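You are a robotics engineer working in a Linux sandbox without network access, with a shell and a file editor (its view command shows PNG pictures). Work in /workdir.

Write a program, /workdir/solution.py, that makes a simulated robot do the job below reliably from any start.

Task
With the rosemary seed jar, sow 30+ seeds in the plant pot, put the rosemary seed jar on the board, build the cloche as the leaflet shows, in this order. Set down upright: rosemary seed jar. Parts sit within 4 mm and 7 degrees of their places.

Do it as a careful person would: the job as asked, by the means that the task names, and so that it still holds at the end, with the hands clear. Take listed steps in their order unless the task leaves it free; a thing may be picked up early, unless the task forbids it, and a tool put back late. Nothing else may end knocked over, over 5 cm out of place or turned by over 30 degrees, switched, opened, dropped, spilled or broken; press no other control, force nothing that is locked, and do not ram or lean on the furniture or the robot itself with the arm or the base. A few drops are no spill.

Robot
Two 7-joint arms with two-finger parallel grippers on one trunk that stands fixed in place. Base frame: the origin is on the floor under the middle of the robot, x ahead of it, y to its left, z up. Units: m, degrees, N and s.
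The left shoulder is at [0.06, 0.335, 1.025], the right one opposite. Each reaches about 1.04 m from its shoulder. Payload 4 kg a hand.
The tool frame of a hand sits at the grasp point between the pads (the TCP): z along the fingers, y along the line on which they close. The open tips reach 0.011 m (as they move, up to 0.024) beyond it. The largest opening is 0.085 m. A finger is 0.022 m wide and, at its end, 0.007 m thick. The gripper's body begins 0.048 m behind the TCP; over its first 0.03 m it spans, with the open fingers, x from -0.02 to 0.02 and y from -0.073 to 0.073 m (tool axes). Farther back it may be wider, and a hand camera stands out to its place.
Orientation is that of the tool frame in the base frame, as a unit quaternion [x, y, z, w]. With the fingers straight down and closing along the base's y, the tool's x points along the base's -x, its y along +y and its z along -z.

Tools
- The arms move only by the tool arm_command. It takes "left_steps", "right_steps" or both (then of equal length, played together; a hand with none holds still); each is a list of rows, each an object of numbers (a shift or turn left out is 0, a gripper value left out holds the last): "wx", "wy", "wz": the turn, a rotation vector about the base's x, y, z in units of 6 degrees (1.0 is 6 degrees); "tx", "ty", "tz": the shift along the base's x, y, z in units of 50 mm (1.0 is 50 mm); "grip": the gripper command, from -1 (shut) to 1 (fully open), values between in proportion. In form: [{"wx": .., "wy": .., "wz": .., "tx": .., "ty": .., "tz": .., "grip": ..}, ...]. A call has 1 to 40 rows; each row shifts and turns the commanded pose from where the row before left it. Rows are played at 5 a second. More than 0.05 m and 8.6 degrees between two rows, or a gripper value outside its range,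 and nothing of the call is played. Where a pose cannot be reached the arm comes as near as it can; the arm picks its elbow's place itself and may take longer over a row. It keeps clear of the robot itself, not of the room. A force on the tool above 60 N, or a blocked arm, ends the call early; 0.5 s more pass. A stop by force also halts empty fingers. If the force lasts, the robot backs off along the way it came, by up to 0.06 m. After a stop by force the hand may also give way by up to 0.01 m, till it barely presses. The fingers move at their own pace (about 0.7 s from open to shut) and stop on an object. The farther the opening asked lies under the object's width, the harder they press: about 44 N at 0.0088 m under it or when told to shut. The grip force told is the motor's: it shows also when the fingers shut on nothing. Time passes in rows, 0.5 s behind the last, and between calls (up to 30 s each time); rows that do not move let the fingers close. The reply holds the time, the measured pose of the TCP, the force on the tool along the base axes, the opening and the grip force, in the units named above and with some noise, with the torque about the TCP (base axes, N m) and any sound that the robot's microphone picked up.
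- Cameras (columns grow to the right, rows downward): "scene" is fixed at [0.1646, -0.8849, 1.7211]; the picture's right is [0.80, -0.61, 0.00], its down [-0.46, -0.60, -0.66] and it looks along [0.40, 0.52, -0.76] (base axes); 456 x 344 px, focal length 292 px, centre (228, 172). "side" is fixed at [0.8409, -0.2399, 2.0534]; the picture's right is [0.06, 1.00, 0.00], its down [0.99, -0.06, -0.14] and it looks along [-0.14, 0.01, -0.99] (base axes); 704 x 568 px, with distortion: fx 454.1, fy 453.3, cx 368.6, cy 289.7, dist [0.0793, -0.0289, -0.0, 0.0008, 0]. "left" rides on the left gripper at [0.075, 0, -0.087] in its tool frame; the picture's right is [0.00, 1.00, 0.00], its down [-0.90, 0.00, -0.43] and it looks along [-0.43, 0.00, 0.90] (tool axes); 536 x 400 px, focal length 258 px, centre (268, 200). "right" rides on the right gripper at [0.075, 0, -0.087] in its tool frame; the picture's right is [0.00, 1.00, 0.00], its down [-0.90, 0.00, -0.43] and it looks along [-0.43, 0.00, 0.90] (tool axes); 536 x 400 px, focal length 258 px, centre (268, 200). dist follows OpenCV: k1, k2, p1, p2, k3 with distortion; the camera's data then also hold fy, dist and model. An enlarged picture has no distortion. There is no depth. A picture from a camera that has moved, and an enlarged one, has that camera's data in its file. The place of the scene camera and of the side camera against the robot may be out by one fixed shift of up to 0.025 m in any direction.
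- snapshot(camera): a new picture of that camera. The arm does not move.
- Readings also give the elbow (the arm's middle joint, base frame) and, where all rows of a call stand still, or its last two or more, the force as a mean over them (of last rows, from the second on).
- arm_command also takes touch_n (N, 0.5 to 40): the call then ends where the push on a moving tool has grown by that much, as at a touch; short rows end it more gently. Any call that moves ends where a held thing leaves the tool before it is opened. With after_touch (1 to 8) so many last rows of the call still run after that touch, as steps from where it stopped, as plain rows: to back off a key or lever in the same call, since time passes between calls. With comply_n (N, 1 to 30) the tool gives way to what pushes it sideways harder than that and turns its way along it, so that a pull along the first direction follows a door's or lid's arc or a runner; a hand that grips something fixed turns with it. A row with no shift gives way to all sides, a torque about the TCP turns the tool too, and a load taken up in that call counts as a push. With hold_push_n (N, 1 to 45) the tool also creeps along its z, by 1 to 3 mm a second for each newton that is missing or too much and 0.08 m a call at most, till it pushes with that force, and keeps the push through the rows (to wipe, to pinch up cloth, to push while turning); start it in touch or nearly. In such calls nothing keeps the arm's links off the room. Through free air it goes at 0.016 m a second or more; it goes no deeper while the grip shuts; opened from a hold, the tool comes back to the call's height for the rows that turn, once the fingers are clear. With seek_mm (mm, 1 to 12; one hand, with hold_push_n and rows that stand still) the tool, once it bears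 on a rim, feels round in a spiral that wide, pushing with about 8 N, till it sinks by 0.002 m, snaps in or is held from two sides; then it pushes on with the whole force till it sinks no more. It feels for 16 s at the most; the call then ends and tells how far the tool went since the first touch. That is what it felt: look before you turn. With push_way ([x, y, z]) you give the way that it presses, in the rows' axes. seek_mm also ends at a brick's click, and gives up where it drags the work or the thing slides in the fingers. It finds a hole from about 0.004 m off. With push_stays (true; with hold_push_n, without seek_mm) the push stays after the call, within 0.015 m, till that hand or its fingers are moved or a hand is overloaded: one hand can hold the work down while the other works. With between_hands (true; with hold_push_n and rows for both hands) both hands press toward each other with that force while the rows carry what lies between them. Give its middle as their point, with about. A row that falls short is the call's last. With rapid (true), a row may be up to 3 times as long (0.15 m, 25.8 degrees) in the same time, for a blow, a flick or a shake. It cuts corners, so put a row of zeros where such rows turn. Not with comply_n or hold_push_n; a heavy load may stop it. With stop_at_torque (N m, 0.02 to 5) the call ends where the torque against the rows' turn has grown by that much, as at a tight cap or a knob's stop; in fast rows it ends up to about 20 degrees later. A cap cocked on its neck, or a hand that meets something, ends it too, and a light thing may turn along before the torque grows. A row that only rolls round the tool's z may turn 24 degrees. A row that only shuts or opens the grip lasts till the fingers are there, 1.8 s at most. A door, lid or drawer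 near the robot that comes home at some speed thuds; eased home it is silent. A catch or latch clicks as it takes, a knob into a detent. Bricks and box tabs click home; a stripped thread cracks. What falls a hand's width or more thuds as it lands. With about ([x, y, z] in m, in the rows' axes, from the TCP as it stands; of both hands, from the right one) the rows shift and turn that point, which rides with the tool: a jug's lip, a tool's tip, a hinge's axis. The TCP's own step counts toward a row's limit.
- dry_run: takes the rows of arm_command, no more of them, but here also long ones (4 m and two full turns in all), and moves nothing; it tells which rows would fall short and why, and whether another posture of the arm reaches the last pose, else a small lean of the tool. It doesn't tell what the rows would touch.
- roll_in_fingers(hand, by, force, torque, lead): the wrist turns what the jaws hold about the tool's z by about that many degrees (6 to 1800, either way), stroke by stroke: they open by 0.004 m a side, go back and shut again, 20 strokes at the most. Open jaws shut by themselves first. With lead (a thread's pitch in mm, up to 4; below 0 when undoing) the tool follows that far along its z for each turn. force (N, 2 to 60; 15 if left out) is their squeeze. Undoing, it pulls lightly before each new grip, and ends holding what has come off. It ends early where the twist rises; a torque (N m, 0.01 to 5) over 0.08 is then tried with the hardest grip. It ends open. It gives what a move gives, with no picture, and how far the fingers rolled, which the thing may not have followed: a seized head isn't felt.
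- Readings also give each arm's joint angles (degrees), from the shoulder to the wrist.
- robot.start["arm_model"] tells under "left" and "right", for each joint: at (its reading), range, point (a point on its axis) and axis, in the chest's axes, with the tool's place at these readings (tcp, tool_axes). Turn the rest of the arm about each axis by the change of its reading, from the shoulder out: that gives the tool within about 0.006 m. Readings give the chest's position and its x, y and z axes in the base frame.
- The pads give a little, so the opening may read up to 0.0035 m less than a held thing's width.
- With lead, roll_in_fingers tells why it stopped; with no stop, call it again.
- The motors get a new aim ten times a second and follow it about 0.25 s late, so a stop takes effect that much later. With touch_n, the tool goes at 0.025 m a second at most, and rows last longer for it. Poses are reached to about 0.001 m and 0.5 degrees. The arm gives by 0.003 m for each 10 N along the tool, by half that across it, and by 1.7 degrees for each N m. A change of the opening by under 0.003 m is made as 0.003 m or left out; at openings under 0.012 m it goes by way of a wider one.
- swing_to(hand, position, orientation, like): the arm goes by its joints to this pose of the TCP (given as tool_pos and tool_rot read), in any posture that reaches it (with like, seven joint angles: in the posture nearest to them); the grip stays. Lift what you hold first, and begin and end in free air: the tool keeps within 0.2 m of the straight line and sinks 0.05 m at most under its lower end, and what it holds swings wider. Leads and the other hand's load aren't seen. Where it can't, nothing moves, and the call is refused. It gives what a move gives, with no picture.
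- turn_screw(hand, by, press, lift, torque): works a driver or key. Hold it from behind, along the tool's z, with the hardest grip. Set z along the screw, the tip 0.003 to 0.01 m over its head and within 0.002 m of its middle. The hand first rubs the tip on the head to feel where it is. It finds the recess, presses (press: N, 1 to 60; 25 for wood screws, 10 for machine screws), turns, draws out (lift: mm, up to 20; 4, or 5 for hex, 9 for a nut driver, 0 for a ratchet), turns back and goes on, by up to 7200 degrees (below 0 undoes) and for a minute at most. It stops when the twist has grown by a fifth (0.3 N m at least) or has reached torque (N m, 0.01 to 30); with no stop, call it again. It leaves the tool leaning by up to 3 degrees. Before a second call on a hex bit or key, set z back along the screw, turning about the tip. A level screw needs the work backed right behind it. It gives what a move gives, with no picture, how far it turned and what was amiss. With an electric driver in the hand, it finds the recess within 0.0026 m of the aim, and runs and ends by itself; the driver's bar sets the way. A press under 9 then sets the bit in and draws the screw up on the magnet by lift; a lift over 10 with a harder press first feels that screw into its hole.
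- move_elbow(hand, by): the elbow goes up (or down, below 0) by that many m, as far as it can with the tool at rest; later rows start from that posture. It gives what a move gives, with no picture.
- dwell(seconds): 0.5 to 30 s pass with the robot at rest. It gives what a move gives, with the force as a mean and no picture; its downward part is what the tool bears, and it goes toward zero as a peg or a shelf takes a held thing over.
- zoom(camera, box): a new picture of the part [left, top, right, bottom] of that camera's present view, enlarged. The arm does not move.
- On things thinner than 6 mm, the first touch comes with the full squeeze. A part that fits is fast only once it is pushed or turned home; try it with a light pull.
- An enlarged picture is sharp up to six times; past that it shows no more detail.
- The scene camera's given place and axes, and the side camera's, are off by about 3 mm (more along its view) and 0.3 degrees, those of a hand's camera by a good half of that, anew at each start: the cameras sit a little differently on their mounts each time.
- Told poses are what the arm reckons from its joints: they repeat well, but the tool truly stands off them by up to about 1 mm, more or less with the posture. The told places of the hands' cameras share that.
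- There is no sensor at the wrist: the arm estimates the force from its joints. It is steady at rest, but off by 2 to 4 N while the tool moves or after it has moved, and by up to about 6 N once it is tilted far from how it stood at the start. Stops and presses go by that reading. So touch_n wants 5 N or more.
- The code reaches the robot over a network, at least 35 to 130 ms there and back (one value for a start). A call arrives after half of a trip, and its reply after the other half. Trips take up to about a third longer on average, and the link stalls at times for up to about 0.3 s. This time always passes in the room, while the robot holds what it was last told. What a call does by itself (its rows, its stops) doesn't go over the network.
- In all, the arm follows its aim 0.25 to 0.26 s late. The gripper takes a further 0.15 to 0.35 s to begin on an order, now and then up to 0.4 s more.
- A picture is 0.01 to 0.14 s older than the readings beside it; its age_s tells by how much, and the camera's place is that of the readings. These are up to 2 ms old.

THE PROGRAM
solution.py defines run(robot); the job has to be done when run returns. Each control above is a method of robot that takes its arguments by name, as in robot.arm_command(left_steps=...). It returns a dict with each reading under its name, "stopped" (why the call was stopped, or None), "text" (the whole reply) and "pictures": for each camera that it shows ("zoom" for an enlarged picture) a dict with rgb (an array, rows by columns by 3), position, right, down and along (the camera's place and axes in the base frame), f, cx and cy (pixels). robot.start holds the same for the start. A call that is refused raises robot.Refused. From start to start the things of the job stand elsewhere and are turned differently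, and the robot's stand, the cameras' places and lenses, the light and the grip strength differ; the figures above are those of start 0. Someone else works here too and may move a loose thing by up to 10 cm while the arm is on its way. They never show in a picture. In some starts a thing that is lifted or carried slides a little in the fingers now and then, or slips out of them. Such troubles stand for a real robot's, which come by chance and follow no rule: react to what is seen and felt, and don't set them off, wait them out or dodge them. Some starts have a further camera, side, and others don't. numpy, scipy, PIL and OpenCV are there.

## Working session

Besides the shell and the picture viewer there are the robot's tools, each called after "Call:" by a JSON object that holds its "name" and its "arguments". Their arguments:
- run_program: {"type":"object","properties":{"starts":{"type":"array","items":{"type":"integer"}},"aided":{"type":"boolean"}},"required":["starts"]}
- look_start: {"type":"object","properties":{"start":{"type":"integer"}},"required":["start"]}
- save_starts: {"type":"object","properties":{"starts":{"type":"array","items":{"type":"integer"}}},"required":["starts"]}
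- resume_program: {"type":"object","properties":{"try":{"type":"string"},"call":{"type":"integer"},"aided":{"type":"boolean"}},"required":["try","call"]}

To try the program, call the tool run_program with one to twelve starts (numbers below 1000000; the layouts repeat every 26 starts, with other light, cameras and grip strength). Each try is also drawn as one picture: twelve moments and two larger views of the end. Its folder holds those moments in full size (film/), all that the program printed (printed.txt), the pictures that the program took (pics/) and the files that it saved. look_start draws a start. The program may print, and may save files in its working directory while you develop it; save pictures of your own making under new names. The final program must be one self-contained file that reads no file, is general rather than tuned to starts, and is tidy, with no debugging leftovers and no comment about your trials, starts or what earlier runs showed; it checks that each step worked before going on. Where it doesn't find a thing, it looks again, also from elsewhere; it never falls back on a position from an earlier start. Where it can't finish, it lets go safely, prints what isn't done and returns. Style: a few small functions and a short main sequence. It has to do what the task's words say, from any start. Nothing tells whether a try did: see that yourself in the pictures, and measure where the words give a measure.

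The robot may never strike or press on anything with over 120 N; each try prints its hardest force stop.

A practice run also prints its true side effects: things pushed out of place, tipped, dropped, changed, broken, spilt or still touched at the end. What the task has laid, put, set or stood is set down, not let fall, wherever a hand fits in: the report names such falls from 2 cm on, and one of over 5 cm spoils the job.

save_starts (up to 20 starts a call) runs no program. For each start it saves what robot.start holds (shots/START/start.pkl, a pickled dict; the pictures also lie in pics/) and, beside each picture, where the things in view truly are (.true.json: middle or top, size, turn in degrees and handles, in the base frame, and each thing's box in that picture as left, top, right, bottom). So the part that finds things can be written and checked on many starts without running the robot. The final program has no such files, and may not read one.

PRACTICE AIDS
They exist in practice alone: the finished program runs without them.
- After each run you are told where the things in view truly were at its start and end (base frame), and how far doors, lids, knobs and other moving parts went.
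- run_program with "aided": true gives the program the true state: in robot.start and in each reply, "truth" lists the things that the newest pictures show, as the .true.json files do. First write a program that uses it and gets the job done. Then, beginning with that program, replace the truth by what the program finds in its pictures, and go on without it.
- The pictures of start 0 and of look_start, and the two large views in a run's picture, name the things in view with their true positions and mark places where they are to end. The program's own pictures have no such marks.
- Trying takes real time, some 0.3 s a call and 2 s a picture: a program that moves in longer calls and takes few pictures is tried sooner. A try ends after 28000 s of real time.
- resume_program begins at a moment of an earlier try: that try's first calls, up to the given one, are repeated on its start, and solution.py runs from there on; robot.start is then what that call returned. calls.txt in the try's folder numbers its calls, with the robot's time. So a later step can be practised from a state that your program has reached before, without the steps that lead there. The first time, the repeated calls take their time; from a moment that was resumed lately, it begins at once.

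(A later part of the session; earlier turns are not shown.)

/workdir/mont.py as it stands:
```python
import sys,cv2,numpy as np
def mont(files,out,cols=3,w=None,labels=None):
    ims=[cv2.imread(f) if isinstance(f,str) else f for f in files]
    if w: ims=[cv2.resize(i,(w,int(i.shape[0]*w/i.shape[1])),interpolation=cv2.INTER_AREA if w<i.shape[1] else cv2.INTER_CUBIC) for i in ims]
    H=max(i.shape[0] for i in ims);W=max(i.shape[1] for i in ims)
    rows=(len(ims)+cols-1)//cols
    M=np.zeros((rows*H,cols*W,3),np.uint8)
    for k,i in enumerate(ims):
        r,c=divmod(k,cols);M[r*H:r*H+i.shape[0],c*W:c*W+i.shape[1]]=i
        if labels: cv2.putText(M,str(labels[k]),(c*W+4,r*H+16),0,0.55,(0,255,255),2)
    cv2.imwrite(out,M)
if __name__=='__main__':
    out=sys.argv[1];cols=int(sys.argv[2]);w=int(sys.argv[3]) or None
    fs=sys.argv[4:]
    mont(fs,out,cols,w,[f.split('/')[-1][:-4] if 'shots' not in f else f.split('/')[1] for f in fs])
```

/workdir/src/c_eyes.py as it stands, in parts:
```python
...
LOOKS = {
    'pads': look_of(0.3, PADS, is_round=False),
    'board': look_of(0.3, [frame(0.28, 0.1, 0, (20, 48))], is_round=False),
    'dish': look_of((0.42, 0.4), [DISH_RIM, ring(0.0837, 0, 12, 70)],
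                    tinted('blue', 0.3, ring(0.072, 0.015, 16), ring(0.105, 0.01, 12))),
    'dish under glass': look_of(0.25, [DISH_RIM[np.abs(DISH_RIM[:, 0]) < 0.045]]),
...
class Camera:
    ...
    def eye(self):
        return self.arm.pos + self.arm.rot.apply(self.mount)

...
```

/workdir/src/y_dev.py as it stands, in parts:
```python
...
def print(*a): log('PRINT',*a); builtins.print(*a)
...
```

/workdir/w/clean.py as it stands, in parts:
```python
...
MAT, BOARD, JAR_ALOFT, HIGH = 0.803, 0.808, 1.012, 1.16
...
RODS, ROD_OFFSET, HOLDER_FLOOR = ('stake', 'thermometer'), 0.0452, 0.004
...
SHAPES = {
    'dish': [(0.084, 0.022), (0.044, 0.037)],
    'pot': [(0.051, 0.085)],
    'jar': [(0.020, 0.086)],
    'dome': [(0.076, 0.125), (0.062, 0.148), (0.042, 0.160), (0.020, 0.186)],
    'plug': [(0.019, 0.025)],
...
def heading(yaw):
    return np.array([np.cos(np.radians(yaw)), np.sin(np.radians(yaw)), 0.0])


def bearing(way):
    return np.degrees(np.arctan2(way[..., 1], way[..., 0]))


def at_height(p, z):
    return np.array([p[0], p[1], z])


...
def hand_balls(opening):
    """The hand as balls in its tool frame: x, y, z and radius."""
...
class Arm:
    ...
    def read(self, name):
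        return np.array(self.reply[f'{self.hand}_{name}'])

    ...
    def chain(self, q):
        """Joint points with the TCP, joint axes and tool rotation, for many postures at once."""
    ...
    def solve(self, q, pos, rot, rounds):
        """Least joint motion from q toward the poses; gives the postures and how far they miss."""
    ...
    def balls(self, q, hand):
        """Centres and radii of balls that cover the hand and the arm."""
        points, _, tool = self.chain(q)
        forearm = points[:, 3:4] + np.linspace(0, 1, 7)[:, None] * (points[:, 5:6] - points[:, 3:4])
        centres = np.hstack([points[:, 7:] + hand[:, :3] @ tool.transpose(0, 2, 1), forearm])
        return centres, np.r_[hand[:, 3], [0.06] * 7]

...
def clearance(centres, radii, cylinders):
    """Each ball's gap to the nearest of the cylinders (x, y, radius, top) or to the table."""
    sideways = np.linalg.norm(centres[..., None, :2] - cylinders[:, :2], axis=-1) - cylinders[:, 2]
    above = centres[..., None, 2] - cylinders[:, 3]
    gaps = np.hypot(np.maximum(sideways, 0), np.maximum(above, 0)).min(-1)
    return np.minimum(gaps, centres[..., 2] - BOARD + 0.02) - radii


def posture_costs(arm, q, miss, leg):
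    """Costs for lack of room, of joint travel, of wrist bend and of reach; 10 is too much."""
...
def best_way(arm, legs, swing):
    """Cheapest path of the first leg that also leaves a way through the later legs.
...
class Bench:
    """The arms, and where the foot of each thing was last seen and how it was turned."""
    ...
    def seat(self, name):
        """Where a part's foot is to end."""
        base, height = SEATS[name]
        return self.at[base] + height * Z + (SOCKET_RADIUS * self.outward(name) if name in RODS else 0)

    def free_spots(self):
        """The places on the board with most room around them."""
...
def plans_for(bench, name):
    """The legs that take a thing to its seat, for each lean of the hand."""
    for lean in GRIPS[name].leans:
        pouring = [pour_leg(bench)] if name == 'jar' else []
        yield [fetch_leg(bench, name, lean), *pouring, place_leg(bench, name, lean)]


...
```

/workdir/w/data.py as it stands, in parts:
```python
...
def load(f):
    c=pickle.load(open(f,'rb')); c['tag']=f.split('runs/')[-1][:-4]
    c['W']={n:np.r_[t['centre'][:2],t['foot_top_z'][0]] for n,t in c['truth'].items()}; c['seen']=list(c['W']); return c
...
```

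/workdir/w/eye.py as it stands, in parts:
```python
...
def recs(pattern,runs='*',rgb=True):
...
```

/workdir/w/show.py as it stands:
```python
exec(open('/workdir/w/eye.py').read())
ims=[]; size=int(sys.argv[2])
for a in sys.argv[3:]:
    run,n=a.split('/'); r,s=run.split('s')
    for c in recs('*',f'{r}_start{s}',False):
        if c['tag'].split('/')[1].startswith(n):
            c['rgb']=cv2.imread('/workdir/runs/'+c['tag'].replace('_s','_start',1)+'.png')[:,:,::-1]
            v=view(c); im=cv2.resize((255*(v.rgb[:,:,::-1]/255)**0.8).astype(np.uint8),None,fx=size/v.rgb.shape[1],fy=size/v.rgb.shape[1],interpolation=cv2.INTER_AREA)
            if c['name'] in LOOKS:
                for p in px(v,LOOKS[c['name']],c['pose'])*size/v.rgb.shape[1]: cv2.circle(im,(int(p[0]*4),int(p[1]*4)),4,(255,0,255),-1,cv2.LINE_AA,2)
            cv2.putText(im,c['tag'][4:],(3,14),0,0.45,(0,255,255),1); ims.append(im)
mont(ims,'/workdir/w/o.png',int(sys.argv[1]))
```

View /workdir/start0/pics/000_scene.png

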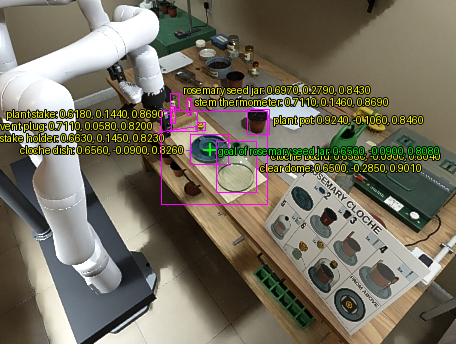

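```bash
cd /workdir; python w/show.py 4 380 021s38/042 021s38/043 021s38/044 021s38/045 021s39/04 021s38/006 | tail -3; grep -h "begin.*l\(20\|35\|50\)" -A5 runs/02[01]_start*/log.txt | grep "holder\|begin" | cut -c1-110 | head -120
```

```text
  229 c119 begin ('left', 'y-2 l20', ['l1', 'rinf', 'r1'])
  232 c122   see 036_holder 0.66(0.66) d [-1.0 0.7 -0.6] err [0.7 0.6 -0.6] dyaw 0.5 
  234 c124   see 037_holder 0.69(0.69) d [0.7 0.0 -0.8] err [1.4 0.6 -1.3] dyaw 0.3 
  236 c126   see 038_holder 0.62(0.62) d [-0.4 0.1 1.0] err [1.0 0.7 -0.3] dyaw 0.4 
  238 c128   see 039_holder 0.62(0.62) d [-0.3 0.0 -0.6] err [0.7 0.7 -0.9] dyaw 0.4 
  280 c161 begin ('left', 'y24 l35', ['l325', 'rinf', 'l0', 'r0'])
  332 c197 begin ('right', 'y-36 l20', ['linf', 'r0', 'l1'])
  204 c121 begin ('left', 'y0 l20', ['l1', 'rinf'])
  207 c124   see 037_holder 0.63(0.63) d [-0.8 0.2 -0.5] err [0.4 0.5 -0.5] dyaw 0.2 
  209 c126   see 038_holder 0.61(0.61) d [-0.3 -0.0 -0.2] err [0.1 0.5 -0.6] dyaw 0.2 
  211 c128   see 039_holder 0.59(0.59) d [0.1 0.1 0.0] err [0.2 0.6 -0.6] dyaw 0.2 
  213 c130   see 040_holder 0.58(0.58) d [0.2 0.1 0.2] err [0.4 0.7 -0.4] dyaw 0.2 
  245 c155 begin ('left', 'y24 l35', ['l114', 'rinf', 'l0', 'r2'])
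  302 c194 begin ('right', 'y-24 l20', ['linf', 'r0', 'l1'])
  219 c126 begin ('right', 'y5 l20', ['linf', 'r14', 'linf', 'r45', 'linf', 'r43'])
  222 c129   see 043_holder 0.54(0.54) d [-2.7 -0.4 3.9] err [-1.5 0.2 2.9] dyaw 0.1 
  224 c131   see 044_holder 0.52(0.52) d [0.6 0.3 -1.0] err [-0.9 0.5 1.9] dyaw 0.2 
  226 c133   see 045_holder 0.56(0.56) d [-1.2 -0.3 1.9] err [-2.2 0.2 3.8] dyaw 0.3 
  227 c135   see 046_holder 0.62(0.62) d [0.2 0.1 -1.0] err [-2.0 0.3 2.8] dyaw 0.1 
  293 c174 begin ('right', 'y4 l20', ['linf', 'r14', 'linf', 'r23', 'linf', 'r32', 'l1'])
  296 c177   see 063_holder 0.52(0.52) d [-3.5 0.3 0.2] err [-2.0 0.7 3.0] dyaw 0.1 
  298 c179   see 064_holder 0.54(0.54) d [0.4 -0.5 -0.4] err [-1.6 0.2 2.6] dyaw 0.1 
  300 c181   see 065_holder 0.61(0.61) d [-0.9 0.1 0.5] err [-2.5 0.4 3.1] dyaw 0.2 
  301 c183   see 066_holder 0.58(0.58) d [0.0 -0.1 -0.7] err [-2.5 0.3 2.5] dyaw 0.1 
  338 c213 begin ('right', 'y-36 l20', ['linf', 'r0'])
  365 c220 begin ('left', 'y0 l36', ['l0', 'r0', 'r1'])
  382 c230 begin ('right', 'y-36 l20', ['linf', 'r0', 'l1'])
  400 c237 begin ('left', 'y0 l36', ['l0', 'r0', 'r0'])
  421 c255 begin ('right', 'y-36 l20', ['linf', 'r0', 'l1'])
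  440 c262 begin ('left', 'y0 l36', ['l0', 'r0', 'r0'])
  458 c272 begin ('right', 'y-36 l20', ['linf', 'r0', 'l1'])
  476 c279 begin ('left', 'y0 l36', ['l0', 'r0', 'r0'])
  246 c130 begin ('left', 'y-1 l20', ['l0', 'rinf'])
  249 c133   see 042_holder 0.65(0.65) d [0.2 -1.0 0.1] err [0.8 -0.4 0.1] dyaw -0.3 
  251 c135   see 043_holder 0.63(0.63) d [-0.1 0.0 0.3] err [0.7 -0.4 0.4] dyaw -0.3 
  254 c137   see 044_holder 0.59(0.59) d [0.1 0.2 -1.0] err [0.8 -0.2 -0.6] dyaw -0.3 
  255 c139   see 045_holder 0.62(0.62) d [-0.2 -0.1 0.8] err [0.5 -0.3 0.2] dyaw -0.3 
  288 c164 begin ('left', 'y0 l20', ['l0', 'rinf'])
  357 c211 begin ('right', 'y-12 l20', ['linf', 'r0', 'l1'])
  419 c246 begin ('left', 'y-12 l15', ['l20', 'rinf', 'l44', 'r202', 'l75', 'r105', 'r0'])
  227 c123 begin ('left', 'y0 l20', ['l0', 'rinf', 'r1'])
  231 c126   see 037_holder 0.67(0.67) d [1.3 -0.1 0.4] err [0.8 -0.0 0.4] dyaw 0.4 
  233 c128   see 038_holder 0.67(0.67) d [-0.3 -0.4 0.0] err [0.5 -0.4 0.4] dyaw 0.4 
  235 c130   see 039_holder 0.61(0.61) d [0.1 0.4 -0.5] err [0.7 0.0 -0.1] dyaw 0.4 
  237 c132   see 040_holder 0.64(0.64) d [-0.2 -0.0 0.1] err [0.4 0.0 0.0] dyaw 0.4 
  276 c155 begin ('left', 'y0 l20', ['l1', 'rinf'])
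  337 c192 begin ('right', 'y-36 l20', ['linf', 'r0', 'l1'])
  191 c118 begin ('left', 'y-1 l20', ['l0', 'rinf'])
  194 c121   see 037_holder 0.66(0.66) d [1.0 0.8 0.4] err [0.2 -0.2 0.4] dyaw -0.2 
  196 c123   see 038_holder 0.68(0.68) d [-0.2 -0.3 -0.5] err [0.0 -0.5 -0.1] dyaw -0.2 
  198 c125   see 039_holder 0.64(0.64) d [-0.0 0.4 0.2] err [-0.0 -0.1 0.1] dyaw -0.2 
  200 c127   see 040_holder 0.63(0.63) d [0.5 0.1 -0.2] err [0.5 -0.1 -0.1] dyaw -0.2 
  229 c149 begin ('left', 'y-24 l20', ['l2', 'rinf'])
  241 c163 MOVED holder [1.0 3.0 0.0] yaw 2.0 tilt 0
  286 c185 begin ('right', 'y-12 l20', ['linf', 'r0', 'l1'])
  206 c117 begin ('left', 'y0 l20', ['l3', 'rinf'])
  210 c120   see 036_holder 0.66(0.66) d [0.4 1.2 -0.7] err [0.4 0.3 -0.7] dyaw 0.5 
  212 c122   see 037_holder 0.66(0.66) d [-0.5 0.0 1.0] err [-0.1 0.4 0.3] dyaw 0.6 
  214 c124   see 038_holder 0.62(0.62) d [0.5 0.2 -1.0] err [0.4 0.5 -0.7] dyaw 0.4 
  215 c126   see 039_holder 0.60(0.60) d [-0.1 -0.3 0.4] err [0.4 0.2 -0.4] dyaw 0.5 
  255 c151 begin ('left', 'y-24 l20', ['l0', 'rinf'])
  315 c189 begin ('right', 'y-24 l20', ['linf', 'r0', 'l1'])
  207 c118 begin ('right', 'y1 l35', ['l5', 'rinf', 'l17', 'r0', 'l1'])
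  211 c121   see 036_holder 0.62(0.62) d [-1.0 -0.6 -1.1] err [0.5 0.0 -1.1] dyaw 0.1 
  213 c123   see 037_holder 0.60(0.60) d [0.3 -0.1 -0.0] err [0.8 -0.1 -1.2] dyaw 0.2 
  215 c125   see 038_holder 0.59(0.59) d [-0.5 0.2 0.6] err [0.3 0.1 -0.6] dyaw 0.0 
  218 c127   see 039_holder 0.61(0.61) d [0.1 -0.3 0.2] err [0.4 -0.2 -0.4] dyaw 0.1 
  274 c156 begin ('left', 'y12 l20', ['l0', 'rinf', 'r4'])
  324 c193 begin ('right', 'y-36 l20', ['linf', 'r0', 'l1'])
  206 c120 begin ('left', 'y-2 l20', ['l0', 'rinf', 'r1'])
  210 c123   see 036_holder 0.68(0.68) d [1.3 0.3 0.0] err [0.8 -0.7 0.0] dyaw 0.3 
  212 c125   see 037_holder 0.68(0.68) d [0.2 -0.0 -0.4] err [1.0 -0.7 -0.4] dyaw 0.2 
  214 c127   see 038_holder 0.64(0.64) d [-0.4 0.1 0.7] err [0.5 -0.6 0.3] dyaw 0.3 
  216 c129   see 039_holder 0.65(0.65) d [0.4 0.1 -0.1] err [1.0 -0.5 0.2] dyaw 0.3 
  253 c150 begin ('left', 'y-24 l20', ['l0', 'rinf'])
  312 c186 begin ('right', 'y-36 l20', ['linf', 'r0', 'l1'])
  214 c119 begin ('left', 'y-1 l20', ['l0', 'rinf'])
  218 c122   see 036_holder 0.67(0.67) d [0.3 2.0 -0.9] err [0.6 0.2 -0.9] dyaw -0.3 
  219 c124   see 037_holder 0.65(0.65) d [-0.1 -0.1 0.2] err [0.5 0.1 -0.6] dyaw -0.4 
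  221 c126   see 038_holder 0.64(0.64) d [0.0 0.3 -0.1] err [0.5 0.4 -0.7] dyaw -0.3 
  223 c128   see 039_holder 0.65(0.65) d [0.1 -0.0 0.2] err [0.6 0.4 -0.5] dyaw -0.3 
  249 c148 begin ('left', 'y24 l20', ['l0', 'rinf'])
  309 c187 begin ('right', 'y-24 l20', ['linf', 'r0', 'l1'])
  205 c122 begin ('right', 'y0 l35', ['l41', 'rinf', 'l16', 'r1', 'l1'])
  208 c125   see 039_holder 0.61(0.61) d [-0.3 -2.8 -0.9] err [0.8 -0.2 -0.9] dyaw 0.1 
  210 c127   see 040_holder 0.62(0.62) d [-0.2 0.1 1.1] err [0.6 -0.1 0.3] dyaw -0.0 
  212 c129   see 041_holder 0.61(0.61) d [0.2 0.2 -0.4] err [0.9 0.2 -0.1] dyaw 0.0 
  214 c131   see 042_holder 0.60(0.60) d [0.1 -0.1 0.2] err [0.9 0.0 0.1] dyaw 0.0 
  265 c156 begin ('left', 'y24 l20', ['l0', 'rinf', 'r0'])
  347 c205 begin ('right', 'y-36 l20', ['l5', 'r5'])
  361 c211 begin ('right', 'y0 l36', ['l0', 'r0'])
  375 c219 begin ('right', 'y-48 l50', ['linf', 'rinf', 'linf', 'r145', 'linf', 'r6'])
  389 c225 begin ('right', 'y0 l36', ['l0', 'r0'])
  401 c233 begin ('right', 'y-36 l20', ['l6', 'r5'])
  415 c239 begin ('right', 'y0 l36', ['l0', 'r0'])
  216 c118 begin ('left', 'y1 l20', ['l4', 'rinf'])
  220 c121   see 036_holder 0.69(0.69) d [1.9 0.1 -0.2] err [1.3 -0.6 -0.2] dyaw -0.3 
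  222 c123   see 037_holder 0.69(0.69) d [-0.6 -0.1 0.5] err [0.8 -0.7 0.3] dyaw -0.3 
  224 c125   see 038_holder 0.64(0.64) d [0.0 0.1 -0.4] err [0.8 -0.6 -0.1] dyaw -0.3 
  226 c127   see 039_holder 0.64(0.64) d [-0.1 0.2 0.1] err [0.6 -0.3 -0.1] dyaw -0.4 
  254 c148 begin ('left', 'y36 l20', ['l1', 'rinf'])
  314 c185 begin ('right', 'y-36 l20', ['linf', 'r0', 'l1'])
  404 c246 begin ('left', 'y0 l36', ['l50', 'l0', 'r0'])
  217 c128 begin ('left', 'y-1 l50', ['linf', 'r82', 'linf', 'r47', 'l15', 'r26', 'r1'])
  221 c131   see 042_holder 0.43 d [-3.6 1.0 1.2] err [0.0 0.1 1.2] dyaw -0.7 
  222 c133   see 043_holder 0.41 d [-1.0 -0.0 0.0] err [-1.0 0.1 1.2] dyaw -0.8 
  224 c135   see 044_holder 0.37 d [-3.7 -14.4 3.1] err [-4.6 -14.3 4.3] dyaw -0.6 
  225 c137   see 045_holder 0.45 d [5.5 -10.8 3.8] err [0.9 -25.1 8.1] dyaw 2.8 
  338 c209 begin ('left', 'y-6 l50', ['linf', 'r73', 'linf', 'r60', 'l48', 'r49', 'r0'])
  340 c212   NOT 071_holder 0.34 d [-3.6 -3.5 2.1] err [0.1 -1.5 10.3] dyaw 0.2 
  359 c216 begin ('right', 'y0 l36', ['l0', 'r0', 'l1'])
  379 c226 begin ('left', 'y-9 l50', ['linf', 'r74', 'l59', 'r54', 'l42', 'r43', 'r0'])
  381 c229   see 077_holder 0.51 d [-7.2 -1.8 -3.9] err [-4.4 0.6 4.2] dyaw 0.1 
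  383 c231   see 078_holder 0.47 d [4.1 -0.2 -3.0] err [-0.3 0.4 1.3] dyaw -0.3 
  385 c233   NOT 079_holder 0.34 d [0.2 -0.1 -0.6] err [-0.0 0.3 0.6] dyaw -0.0 
  404 c237 begin ('right', 'y0 l36', ['l0', 'r0', 'l1'])
  424 c247 begin ('left', 'y-9 l50', ['linf', 'r96', 'l85', 'r69', 'l55', 'r56', 'r0'])
  426 c250   see 085_holder 0.46 d [-3.5 0.7 -0.3] err [-0.5 0.4 1.0] dyaw -0.3 
  428 c252   see 086_holder 0.39 d [0.1 -0.2 0.1] err [-0.4 0.2 1.1] dyaw -0.1 
  430 c254   see 087_holder 0.38 d [0.8 -0.0 -0.8] err [0.4 0.2 0.3] dyaw -0.3 
```

View /workdir/w/o.png

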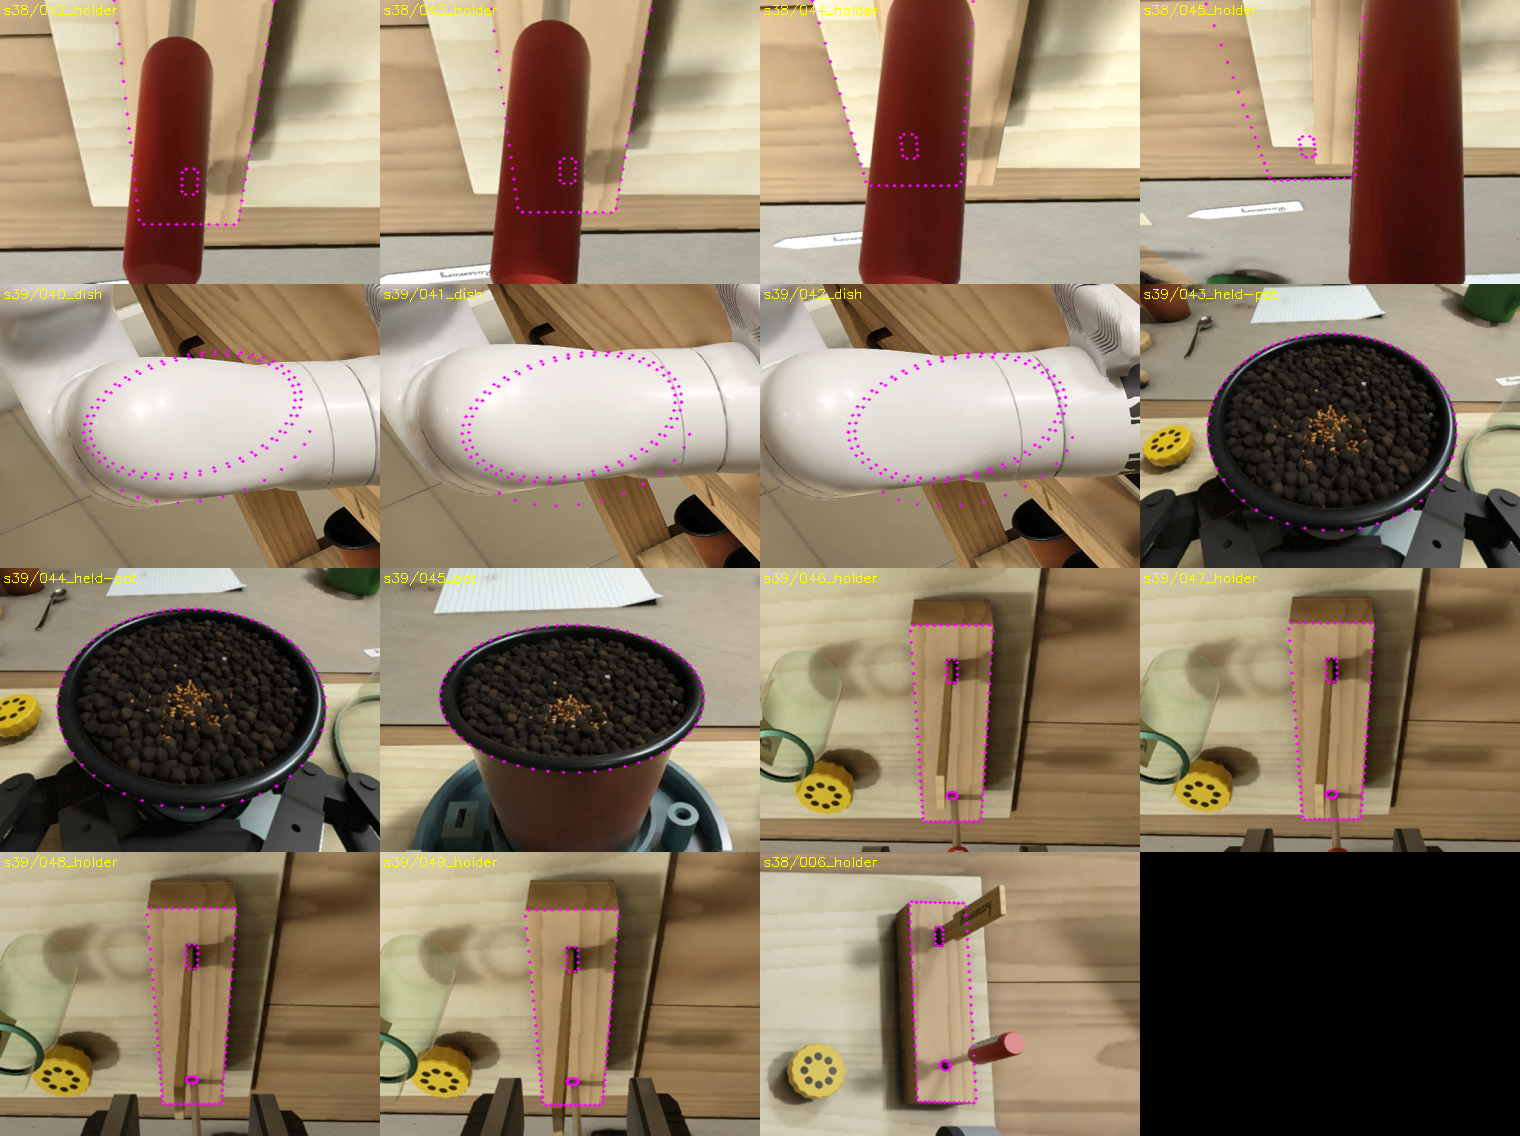

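```bash
cd /workdir; ls shots | tr '\n' ' '; ls w; cat > w/plan.py <<'EOF'
exec(open('/workdir/w/eye.py').read())
import json
NAMES={'rosemary seed jar':'jar','plant pot':'pot','cloche dish':'dish','plant stake':'stake','stem thermometer':'thermometer','clear dome':'dome','vent plug':'plug','stake holder':'holder','cloche leaflet':'leaflet','cloche board':'board'}
class R: pass
def bench_of(s):
    r=R(); r.start=pickle.load(open(f'/workdir/shots/{s}/start.pkl','rb')); b=Bench(r); T={}
    for f in glob.glob(f'/workdir/shots/{s}/pics/*.true.json'):
        j=json.load(open(f)); j=j if isinstance(j,list) else j.get('things') or j.get('truth')
        for t in j:
            if t['name'] in NAMES and 'centre' in t: T[NAMES[t['name']]]=t
    for n,t in T.items():
        if n!='leaflet': b.at[n]=np.r_[t['centre'][:2],t['foot_top_z'][0]]
    b.at['board']=at_height(b.at['dish'],BOARD); b.yaw['dish']=b.yaw['board']=T['dish']['yaw']
    b.yaw['holder']=bearing(b.at['thermometer']-b.at['stake'])-90 
    if 'holder' in T: b.yaw['holder']+=((T['holder']['yaw']-b.yaw['holder']+45)%90-45)
    else: b.at['holder']=at_height((b.at['thermometer']+b.at['stake'])/2,BOARD)
    return b,T
EOF
cat > w/t10.py <<'EOF'
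exec(open('/workdir/w/plan.py').read())
for s in (2,12,21,25):
    b,T=bench_of(s); print(s,{k:v.round(3).tolist() for k,v in b.at.items()},b.yaw, T.get('leaflet',{}).get('centre'))
EOF
python w/t10.py
```

```text
0 1 10 11 12 13 14 15 16 17 18 19 2 20 21 22 23 24 25 3 4 5 6 7 8 9 a.png
a.txt
b.png
b.txt
brk.py
clean.py
core.py
data.py
ed.py
eye.py
m.png
m2.png
o.png
p1.txt
p2.txt
plantest.py
show.py
src_019
stats.py
sum.sh
t1.py
t10.py
t2.py
t3.py
t4.py
t5.py
t6.py
t7.py
t8.py
t9.py
world.py
2 {'jar': [0.68, 0.309, 0.8], 'pot': [0.893, -0.04, 0.803], 'dish': [0.665, -0.085, 0.808], 'stake': [0.73, -0.318, 0.815], 'thermometer': [0.637, -0.325, 0.813], 'dome': [0.647, 0.109, 0.808], 'plug': [0.628, -0.239, 0.809], 'board': [0.665, -0.085, 0.808], 'holder': [0.684, -0.322, 0.808]} {'dish': 95.0, 'board': 95.0, 'holder': np.float64(-265.69553103949204)} [0.596, -0.654, 0.933]
12 {'jar': [0.584, 0.381, 0.8], 'pot': [0.786, -0.075, 0.803], 'dish': [0.563, 0.021, 0.808], 'stake': [0.602, -0.217, 0.812], 'thermometer': [0.514, -0.216, 0.811], 'dome': [0.568, 0.216, 0.808], 'plug': [0.509, -0.127, 0.808], 'board': [0.563, 0.021, 0.808], 'holder': [0.557, -0.214, 0.808]} {'dish': 89.0, 'board': 89.0, 'holder': np.float64(89.0)} None
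21 {'jar': [0.651, 0.405, 0.8], 'pot': [0.882, -0.076, 0.803], 'dish': [0.617, 0.039, 0.808], 'stake': [0.65, -0.2, 0.812], 'thermometer': [0.563, -0.196, 0.811], 'dome': [0.626, 0.234, 0.808], 'plug': [0.56, -0.108, 0.808], 'holder': [0.606, -0.195, 0.808], 'board': [0.617, 0.039, 0.808]} {'dish': 87.0, 'board': 87.0, 'holder': np.float64(87.0)} None
25 {'jar': [0.733, 0.283, 0.8], 'pot': [0.899, -0.053, 0.803], 'dish': [0.653, -0.102, 0.808], 'stake': [0.716, -0.335, 0.812], 'thermometer': [0.629, -0.343, 0.811], 'dome': [0.637, 0.092, 0.808], 'plug': [0.615, -0.256, 0.808], 'board': [0.653, -0.102, 0.808], 'holder': [0.672, -0.339, 0.808]} {'dish': 95.0, 'board': 95.0, 'holder': np.float64(-264.74619724873776)} [0.672, -0.708, 0.933]
```

```bash
cd /workdir; cat > w/t10.py <<'EOF'
exec(open('/workdir/w/plan.py').read())
def brk(arm,q,path,leg):
    q=q[None]; points,_,tool=arm.chain(q); pos,rot=points[:,7],Rot.from_matrix(tool); out=[]
    for p,r in path:
        shift=p-pos; tw=(r*rot.inv()).as_rotvec(); n=int(1+max(np.abs(shift).max()/0.04,np.abs(tw).max()/0.2)); cs=[]
        for _ in range(n):
            pos,rot=pos+shift/n,Rot.from_rotvec(tw/n)*rot; q,miss=arm.solve(q,pos,rot,3); cs.append(posture_costs(arm,q,miss,leg)[:,0])
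        g=clearance(*arm.balls(q,hand_balls(leg.opening)),leg.cylinders)[0]
        print('     ',p,np.max(cs,0),np.degrees(q[0]).round(0),'ball',g.argmin(),'%.3f'%g.min())
    return q[0]
if __name__=='__main__':
  for s in map(int,sys.argv[1:]):
    b,T=bench_of(s); b.at['jar']=b.free_spots()[0]; b.at['pot']=b.seat('pot'); print('START',s,b.at['jar'])
    for legs in plans_for(b,'stake'):
        for arm in b.arms:
            c,q,path=best_way(arm,legs,True); print(arm.hand,'%.0f'%c, 'fetch only %.0f'%best_way(arm,legs[:1],True)[0])
            if q is not None and arm.hand=='right':
                q=brk(arm,q,path,legs[0]); brk(arm,q,legs[1].paths[0],legs[1])
  print(np.degrees(arm.limits).T)
EOF
python w/t10.py 12
```

```text
START 12 [ 0.62 -0.13  0.81]
left inf fetch only inf
right 25 fetch only 25
      [ 0.57 -0.22  1.16] [0. 0. 0. 0.] [-22.  26. -65.  70.  36.  82. 142.] ball 5 0.086
      [ 0.57 -0.22  1.  ] [13.19  0.    0.    0.  ] [-23.  31. -60.  94.  44.  58. 130.] ball 8 0.001
      [ 0.6  -0.22  0.94] [17.2  0.   0.   0. ] [-19.  37. -54.  96.  51.  51. 124.] ball 8 -0.003
      [ 0.6  -0.22  1.06] [16.47  0.    0.    0.  ] [-22.  31. -61.  82.  41.  68. 136.] ball 7 0.027
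      [ 0.56 -0.04  1.06] [0. 0. 0. 0.] [  7.  35. -55.  73.  46.  76. 117.] ball 5 0.165
      [ 0.56 -0.04  0.94] [0. 0. 0. 0.] [  8.  41. -50.  87.  54.  61. 106.] ball 5 0.074
      [ 0.53 -0.04  1.01] [0. 0. 0. 0.] [  7.  35. -54.  84.  48.  68. 110.] ball 5 0.129
      [ 0.53 -0.04  1.16] [0.   0.01 0.   0.  ] [ 11.  31. -57.  60.  43.  90. 123.] ball 7 0.228
left inf fetch only inf
right 23 fetch only 23
      [ 0.56 -0.22  1.16] [0. 0. 0. 0.] [-36.  11. -67.  91.  32.  56. 140.] ball 5 0.087
      [ 0.56 -0.22  0.99] [14.32  0.    0.02  0.  ] [-20.  19. -50. 114.  59.  34. 109.] ball 8 -0.002
      [ 0.6  -0.22  0.94] [15.67  0.    0.08  0.  ] [-11.  28. -40. 113.  74.  31.  96.] ball 8 -0.001
      [ 0.6  -0.22  1.06] [15.6   0.    0.03  0.  ] [-24.  20. -56. 100.  48.  44. 125.] ball 7 0.020
      [ 0.56 -0.04  1.06] [0. 0. 0. 0.] [ 10.  27. -50.  90.  57.  61. 102.] ball 5 0.165
      [ 0.56 -0.04  0.94] [0. 0. 0. 0.] [ 15.  35. -42. 102.  72.  50.  82.] ball 5 0.074
      [ 0.52 -0.04  1.  ] [0. 0. 0. 0.] [ 14.  27. -47. 102.  63.  55.  88.] ball 5 0.132
      [ 0.52 -0.04  1.16] [0. 0. 0. 0.] [ 10.  20. -54.  80.  48.  73. 111.] ball 23 0.208
left 21 fetch only 21
right 24 fetch only 24
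      [ 0.54 -0.22  1.16] [0.   0.   0.09 0.  ] [-29.  -5. -49. 109.  27.  30. 139.] ball 5 0.089
      [ 0.54 -0.22  0.98] [10.91  1.66  0.3   0.29] [-17.  21. -53. 131. 110.  40.  55.] ball 8 0.003
      [ 0.59 -0.22  0.93] [14.31  1.11  0.    0.  ] [-14.  34. -49. 127. 120.  46.  52.] ball 8 0.003
      [ 0.59 -0.22  1.06] [11.16  0.33  0.08  0.  ] [-21.  15. -51. 116.  83.  31.  88.] ball 7 0.013
      [ 0.55 -0.04  1.06] [0. 0. 0. 0.] [ 11.  27. -53. 104.  82.  61.  76.] ball 5 0.164
      [ 0.55 -0.04  0.94] [0. 0. 0. 0.] [ 18.  39. -46. 113. 100.  61.  53.] ball 5 0.074
      [ 0.5  -0.04  0.98] [0. 0. 0. 0.] [ 20.  31. -50. 116.  90.  64.  56.] ball 0 0.123
      [ 0.5  -0.04  1.16] [0. 0. 0. 0.] [  9.  15. -59.  96.  66.  67.  91.] ball 24 0.149
[[-175. -126. -175.    2. -175. -117. -175.]
 [ 175.  126.  175.  145.  175.  117.  175.]]
```

```bash
cd /workdir; cat > w/t11.py <<'EOF'
exec(open('/workdir/w/plan.py').read())
for s in range(26):
    b,T=bench_of(s); L=T.get('leaflet')
    if not L:
        for f in glob.glob(f'/workdir/runs/02*_start{s+26}/*.pkl'):
            c=pickle.load(open(f,'rb'))
            if 'leaflet' in c.get('truth',{}): L=c['truth']['leaflet']; break
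    print(s,b.at['dish'][:2],'hold',(b.at['holder']-b.at['dish'])[:2],L and (np.subtract(L['centre'],b.at['dish'])[:2],L['yaw'],L.get('size'),L['foot_top_z']))
EOF
python w/t11.py; python - <<'EOF'
import cv2,sys; sys.path.insert(0,'/workdir/w')
from mont import mont
import glob
ims=[cv2.resize(cv2.imread(glob.glob(f'/workdir/runs/{r}/001_whole.png')[0]),None,fx=0.6,fy=0.6,interpolation=cv2.INTER_AREA) for r in ('021_start38','021_start47')]
ims+=[cv2.resize(cv2.imread(glob.glob(f'/workdir/shots/{s}/pics/*scene.png')[0]),ims[0].shape[1::-1]) for s in (12,21)]
mont(ims,'/workdir/w/o.png',2)
EOF
```

```text
0 [ 0.66 -0.09] hold [0.01 0.23] None
1 [ 0.67 -0.04] hold [-0.    0.24] (array([ 0.01, -0.55]), -91.0, [0.42, 0.193, 0.265], [0.8, 1.065])
2 [ 0.67 -0.09] hold [ 0.02 -0.24] (array([-0.07, -0.57]), -91.0, [0.42, 0.193, 0.265], [0.8, 1.065])
3 [0.62 0.03] hold [0.01 0.24] (array([ 0.  , -0.51]), -91.0, [0.42, 0.193, 0.265], [0.8, 1.065])
4 [ 0.62 -0.07] hold [-0.    0.23] (array([-0.01, -0.57]), -92.0, [0.42, 0.193, 0.265], [0.8, 1.065])
5 [ 0.65 -0.03] hold [0.01 0.23] (array([ 0.01, -0.62]), -88.0, [0.42, 0.193, 0.265], [0.8, 1.065])
6 [ 0.61 -0.05] hold [-0.    0.24] (array([-0.01, -0.58]), -92.0, [0.42, 0.193, 0.265], [0.8, 1.065])
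7 [ 0.56 -0.05] hold [-0.    0.23] (array([ 0.  , -0.58]), -87.0, [0.42, 0.193, 0.265], [0.8, 1.065])
8 [ 0.62 -0.04] hold [0.01 0.23] (array([ 0.  , -0.52]), -85.0, [0.42, 0.193, 0.265], [0.8, 1.065])
9 [ 0.63 -0.02] hold [0.   0.23] (array([-0.02, -0.56]), -91.0, [0.42, 0.193, 0.265], [0.8, 1.065])
10 [ 0.63 -0.04] hold [-0.    0.24] None
11 [ 0.57 -0.03] hold [-0.    0.24] (array([-0.01, -0.63]), -88.0, [0.42, 0.193, 0.265], [0.8, 1.065])
12 [0.56 0.02] hold [-0.01 -0.23] (array([ 0.01, -0.64]), -94.0, [0.42, 0.193, 0.265], [0.8, 1.065])
13 [0.67 0.03] hold [-0.01  0.24] (array([-0.01, -0.53]), -87.0, [0.42, 0.193, 0.265], [0.8, 1.065])
14 [0.67 0.04] hold [0.01 0.24] None
15 [ 0.57 -0.06] hold [0.   0.23] None
16 [ 0.61 -0.09] hold [0.01 0.23] (array([-0.01, -0.54]), -88.0, [0.42, 0.193, 0.265], [0.8, 1.065])
17 [ 0.56 -0.1 ] hold [0.   0.24] (array([ 0.02, -0.59]), -86.0, [0.42, 0.193, 0.265], [0.8, 1.065])
18 [0.66 0.02] hold [0.   0.23] (array([ 0.02, -0.58]), -91.0, [0.42, 0.193, 0.265], [0.8, 1.065])
19 [0.62 0.01] hold [0.01 0.23] (array([-0.01, -0.6 ]), -87.0, [0.42, 0.193, 0.265], [0.8, 1.065])
20 [0.67 0.06] hold [-0.02  0.23] (array([ 0.01, -0.55]), -91.0, [0.42, 0.193, 0.265], [0.8, 1.065])
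21 [0.62 0.04] hold [-0.01 -0.23] (array([ 0.02, -0.52]), -92.0, [0.42, 0.193, 0.265], [0.8, 1.065])
22 [ 0.56 -0.09] hold [-0.01  0.23] (array([-0.01, -0.52]), -91.0, [0.42, 0.193, 0.265], [0.8, 1.065])
23 [ 0.61 -0.12] hold [0.   0.23] (array([-0.01, -0.59]), -90.0, [0.42, 0.193, 0.265], [0.8, 1.065])
24 [ 0.61 -0.1 ] hold [0.   0.23] None
25 [ 0.65 -0.1 ] hold [ 0.02 -0.24] (array([ 0.02, -0.61]), -86.0, [0.42, 0.193, 0.265], [0.8, 1.065])
```

View /workdir/w/o.png

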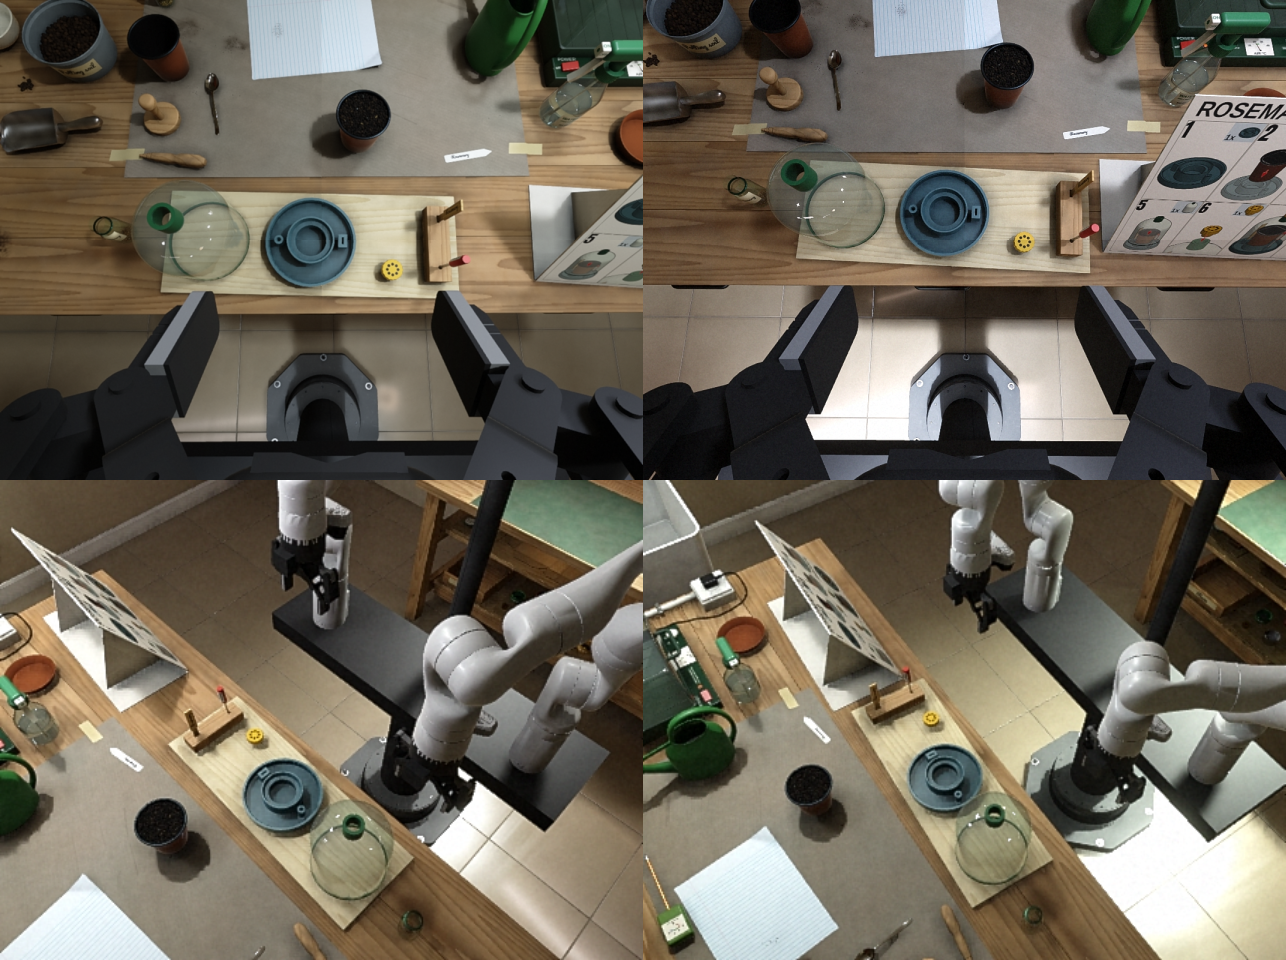

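```bash
cd /workdir; cat >> w/plan.py <<'EOF'
def bench_at(run,s,upto):
    b,T=bench_of(s%26)
    for c in recs('*',f'{run}_start{s}',False):
        n=int(c['tag'].split('/')[1][:3])
        if n>upto or c['name']=='whole' or not c['ok']: continue
        name=c['name']
        if name in SHAPES or name=='board':
            b.at[name]=c['pose'][:3]
            if not LOOKS[name].round: b.yaw[name]=c['pose'][5]
        if name=='sockets': b.yaw['dish']=c['pose'][5]
        if name=='holder': b.at['stake']=c['pose'][:3]-ROD_OFFSET*heading(c['pose'][5]+90)+HOLDER_FLOOR*Z
    return b
EOF
cat > w/t12.py <<'EOF'
__name__='x'
exec(open('/workdir/w/t10.py').read())
b=bench_at(sys.argv[1],int(sys.argv[2]),int(sys.argv[3])); name=sys.argv[4]
print({k:v.round(3).tolist() for k,v in b.at.items()},b.yaw)
for legs in plans_for(b,name):
    for arm in b.arms:
        c,q,path=best_way(arm,legs,True); print(arm.hand,'%.0f'%c, 'fetch only %.0f'%best_way(arm,legs[:1],True)[0])
        if q is not None and arm.hand in sys.argv[5:]:
            q=brk(arm,q,path,legs[0])
EOF
python w/t12.py 021 38 41 stake right left; grep "begin\|END" runs/019_start21/log.txt runs/021_start47/log.txt | cut -c1-150
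```

```text
{'jar': [0.581, -0.116, 0.808], 'pot': [0.565, 0.02, 0.837], 'dish': [0.566, 0.02, 0.808], 'stake': [0.606, -0.216, 0.812], 'thermometer': [0.519, -0.22, 0.812], 'dome': [0.57, 0.215, 0.808], 'plug': [0.512, -0.128, 0.808], 'board': [0.566, 0.02, 0.808], 'holder': [0.561, -0.215, 0.808]} {'dish': np.float64(88.65804016581619), 'board': np.float64(88.66789454066301), 'holder': np.float64(88.51166417012612)}
left inf fetch only inf
right 19 fetch only 19
      [ 0.58 -0.22  1.16] [0. 0. 0. 0.] [-21.  27. -65.  69.  37.  83. 141.] ball 5 0.088
      [ 0.58 -0.22  1.  ] [9.74 0.   0.   0.  ] [-22.  31. -60.  93.  44.  59. 129.] ball 8 0.004
      [ 0.6  -0.22  0.94] [13.  0.  0.  0.] [-18.  38. -54.  95.  51.  52. 124.] ball 8 -0.000
      [ 0.6  -0.22  1.06] [12.58  0.    0.    0.  ] [-21.  32. -61.  81.  41.  68. 136.] ball 7 0.029
left inf fetch only inf
right 17 fetch only 17
      [ 0.56 -0.21  1.16] [0. 0. 0. 0.] [-35.  12. -67.  90.  33.  57. 139.] ball 5 0.088
      [ 0.56 -0.21  0.99] [10.24  0.    0.01  0.  ] [-19.  20. -50. 113.  60.  35. 108.] ball 8 0.001
      [ 0.6  -0.22  0.94] [11.62  0.    0.06  0.  ] [-11.  29. -41. 112.  75.  32.  96.] ball 8 0.002
      [ 0.6  -0.22  1.06] [11.61  0.    0.02  0.  ] [-23.  21. -56.  99.  48.  45. 125.] ball 7 0.023
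left 15 fetch only 15
      [ 0.54 -0.21  1.16] [0. 0. 0. 0.] [ 55.  44. -29.  44.  68.  81. 105.] ball 5 0.090
      [ 0.54 -0.21  0.98] [7.28 0.   0.   0.  ] [ 54.  50. -24.  68.  75.  66.  79.] ball 8 0.006
      [ 0.6  -0.22  0.93] [10.21  0.    0.    0.  ] [ 51.  56. -23.  63.  77.  61.  81.] ball 8 0.006
      [ 0.6  -0.22  1.06] [7.93 0.   0.   0.  ] [ 50.  50. -27.  52.  71.  70.  97.] ball 7 0.016
right 17 fetch only 17
      [ 0.54 -0.21  1.16] [0.   0.   0.07 0.  ] [-31.  -4. -52. 108.  30.  31. 136.] ball 5 0.090
      [ 0.54 -0.21  0.98] [7.28 1.43 0.2  0.09] [-16.  21. -52. 131. 109.  41.  55.] ball 8 0.006
      [ 0.6  -0.22  0.93] [10.22  0.93  0.    0.  ] [-13.  34. -48. 126. 120.  46.  52.] ball 8 0.006
      [ 0.6  -0.22  1.06] [7.93 0.26 0.06 0.  ] [-20.  15. -51. 115.  82.  31.  88.] ball 7 0.016
runs/019_start21/log.txt:   17 c4 begin ('left', 'y0 l36', ['l0', 'r0', 'r0'])
runs/019_start21/log.txt:   42 c18 begin ('left', 'y-24 l70', ['l10', 'r53'])
runs/019_start21/log.txt:  131 c76 begin ('right', 'y0 l36', ['l0', 'r0', 'l1'])
runs/019_start21/log.txt:  136 c79 begin ('right', 'y-24 l70', ['l7', 'r5'])
runs/019_start21/log.txt:  175 c115 begin ('right', 'y0 l36', ['l0', 'r0'])
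runs/019_start21/log.txt:  179 c117 begin ('right', 'y0 l36', ['l0', 'r0'])
runs/019_start21/log.txt:  182 c119 begin ('right', 'y0 l36', ['l0', 'r0'])
runs/019_start21/log.txt:  203 c128 begin ('left', 'y36 l70', ['l12', 'r13', 'r1'])
runs/019_start21/log.txt:  237 c161 begin ('left', 'y0 l36', ['l0', 'r0'])
runs/019_start21/log.txt:  239 c163 begin ('left', 'y0 l36', ['l0', 'r0'])
runs/019_start21/log.txt:  241 c165 begin ('left', 'y0 l36', ['l0', 'r0'])
runs/019_start21/log.txt:  254 c173 begin ('left', 'y12 l70', ['l7', 'rinf'])
runs/019_start21/log.txt:  260 c176 begin ('left', 'y0 l36', ['l0', 'r0'])
runs/019_start21/log.txt:  269 c184 begin ('left', 'y12 l70', ['l7', 'rinf'])
runs/019_start21/log.txt:  275 c187 begin ('left', 'y0 l36', ['l0', 'r0'])
runs/019_start21/log.txt:  275 c194 END pot [17.0 0.0] z -30 tilt 51
runs/019_start21/log.txt:  275 c194 END stake [25.1 -181.8] z -3 tilt 2
runs/019_start21/log.txt:  275 c194 END thermometer [-75.1 -294.2] z -4 tilt 5
runs/019_start21/log.txt:  275 c194 END dome [5.0 173.0] z -7 tilt 0
runs/019_start21/log.txt:  275 c194 END plug [-72.0 -148.0] z -181 tilt 0
runs/021_start47/log.txt:   11 c3 begin ('right', 'y0 l36', ['l0', 'r0', 'l1'])
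runs/021_start47/log.txt:   34 c18 begin ('left', 'y-60 l70', ['l8', 'r58', 'r1'])
runs/021_start47/log.txt:  132 c81 begin ('right', 'y0 l36', ['l0', 'r0', 'l1'])
runs/021_start47/log.txt:  137 c84 begin ('right', 'y-24 l70', ['l6', 'r5'])
runs/021_start47/log.txt:  198 c129 begin ('left', 'y-3 l50', ['linf', 'r71', 'linf', 'r63', 'l14', 'r83', 'r1'])
runs/021_start47/log.txt:  280 c195 begin ('right', 'y0 l36', ['l0', 'r0', 'l1'])
runs/021_start47/log.txt:  287 c206 begin ('right', 'y0 l36', ['l0', 'r0'])
runs/021_start47/log.txt:  308 c220 begin ('left', 'y0 l36', ['l0', 'r0', 'r0'])
runs/021_start47/log.txt:  315 c231 begin ('left', 'y0 l36', ['l0', 'rinf'])
runs/021_start47/log.txt:  333 c243 begin ('right', 'y0 l36', ['linf', 'r0', 'l1'])
runs/021_start47/log.txt:  333 c253 END pot [0.0 2.0] z -0 tilt 0
runs/021_start47/log.txt:  333 c253 END stake [-14.9 -189.6] z 23 tilt 90
runs/021_start47/log.txt:  333 c253 END thermometer [-56.1 -307.4] z -4 tilt 7
runs/021_start47/log.txt:  333 c253 END dome [9.0 195.0] z -7 tilt 0
runs/021_start47/log.txt:  333 c253 END plug [-57.0 -147.0] z -181 tilt 0
```

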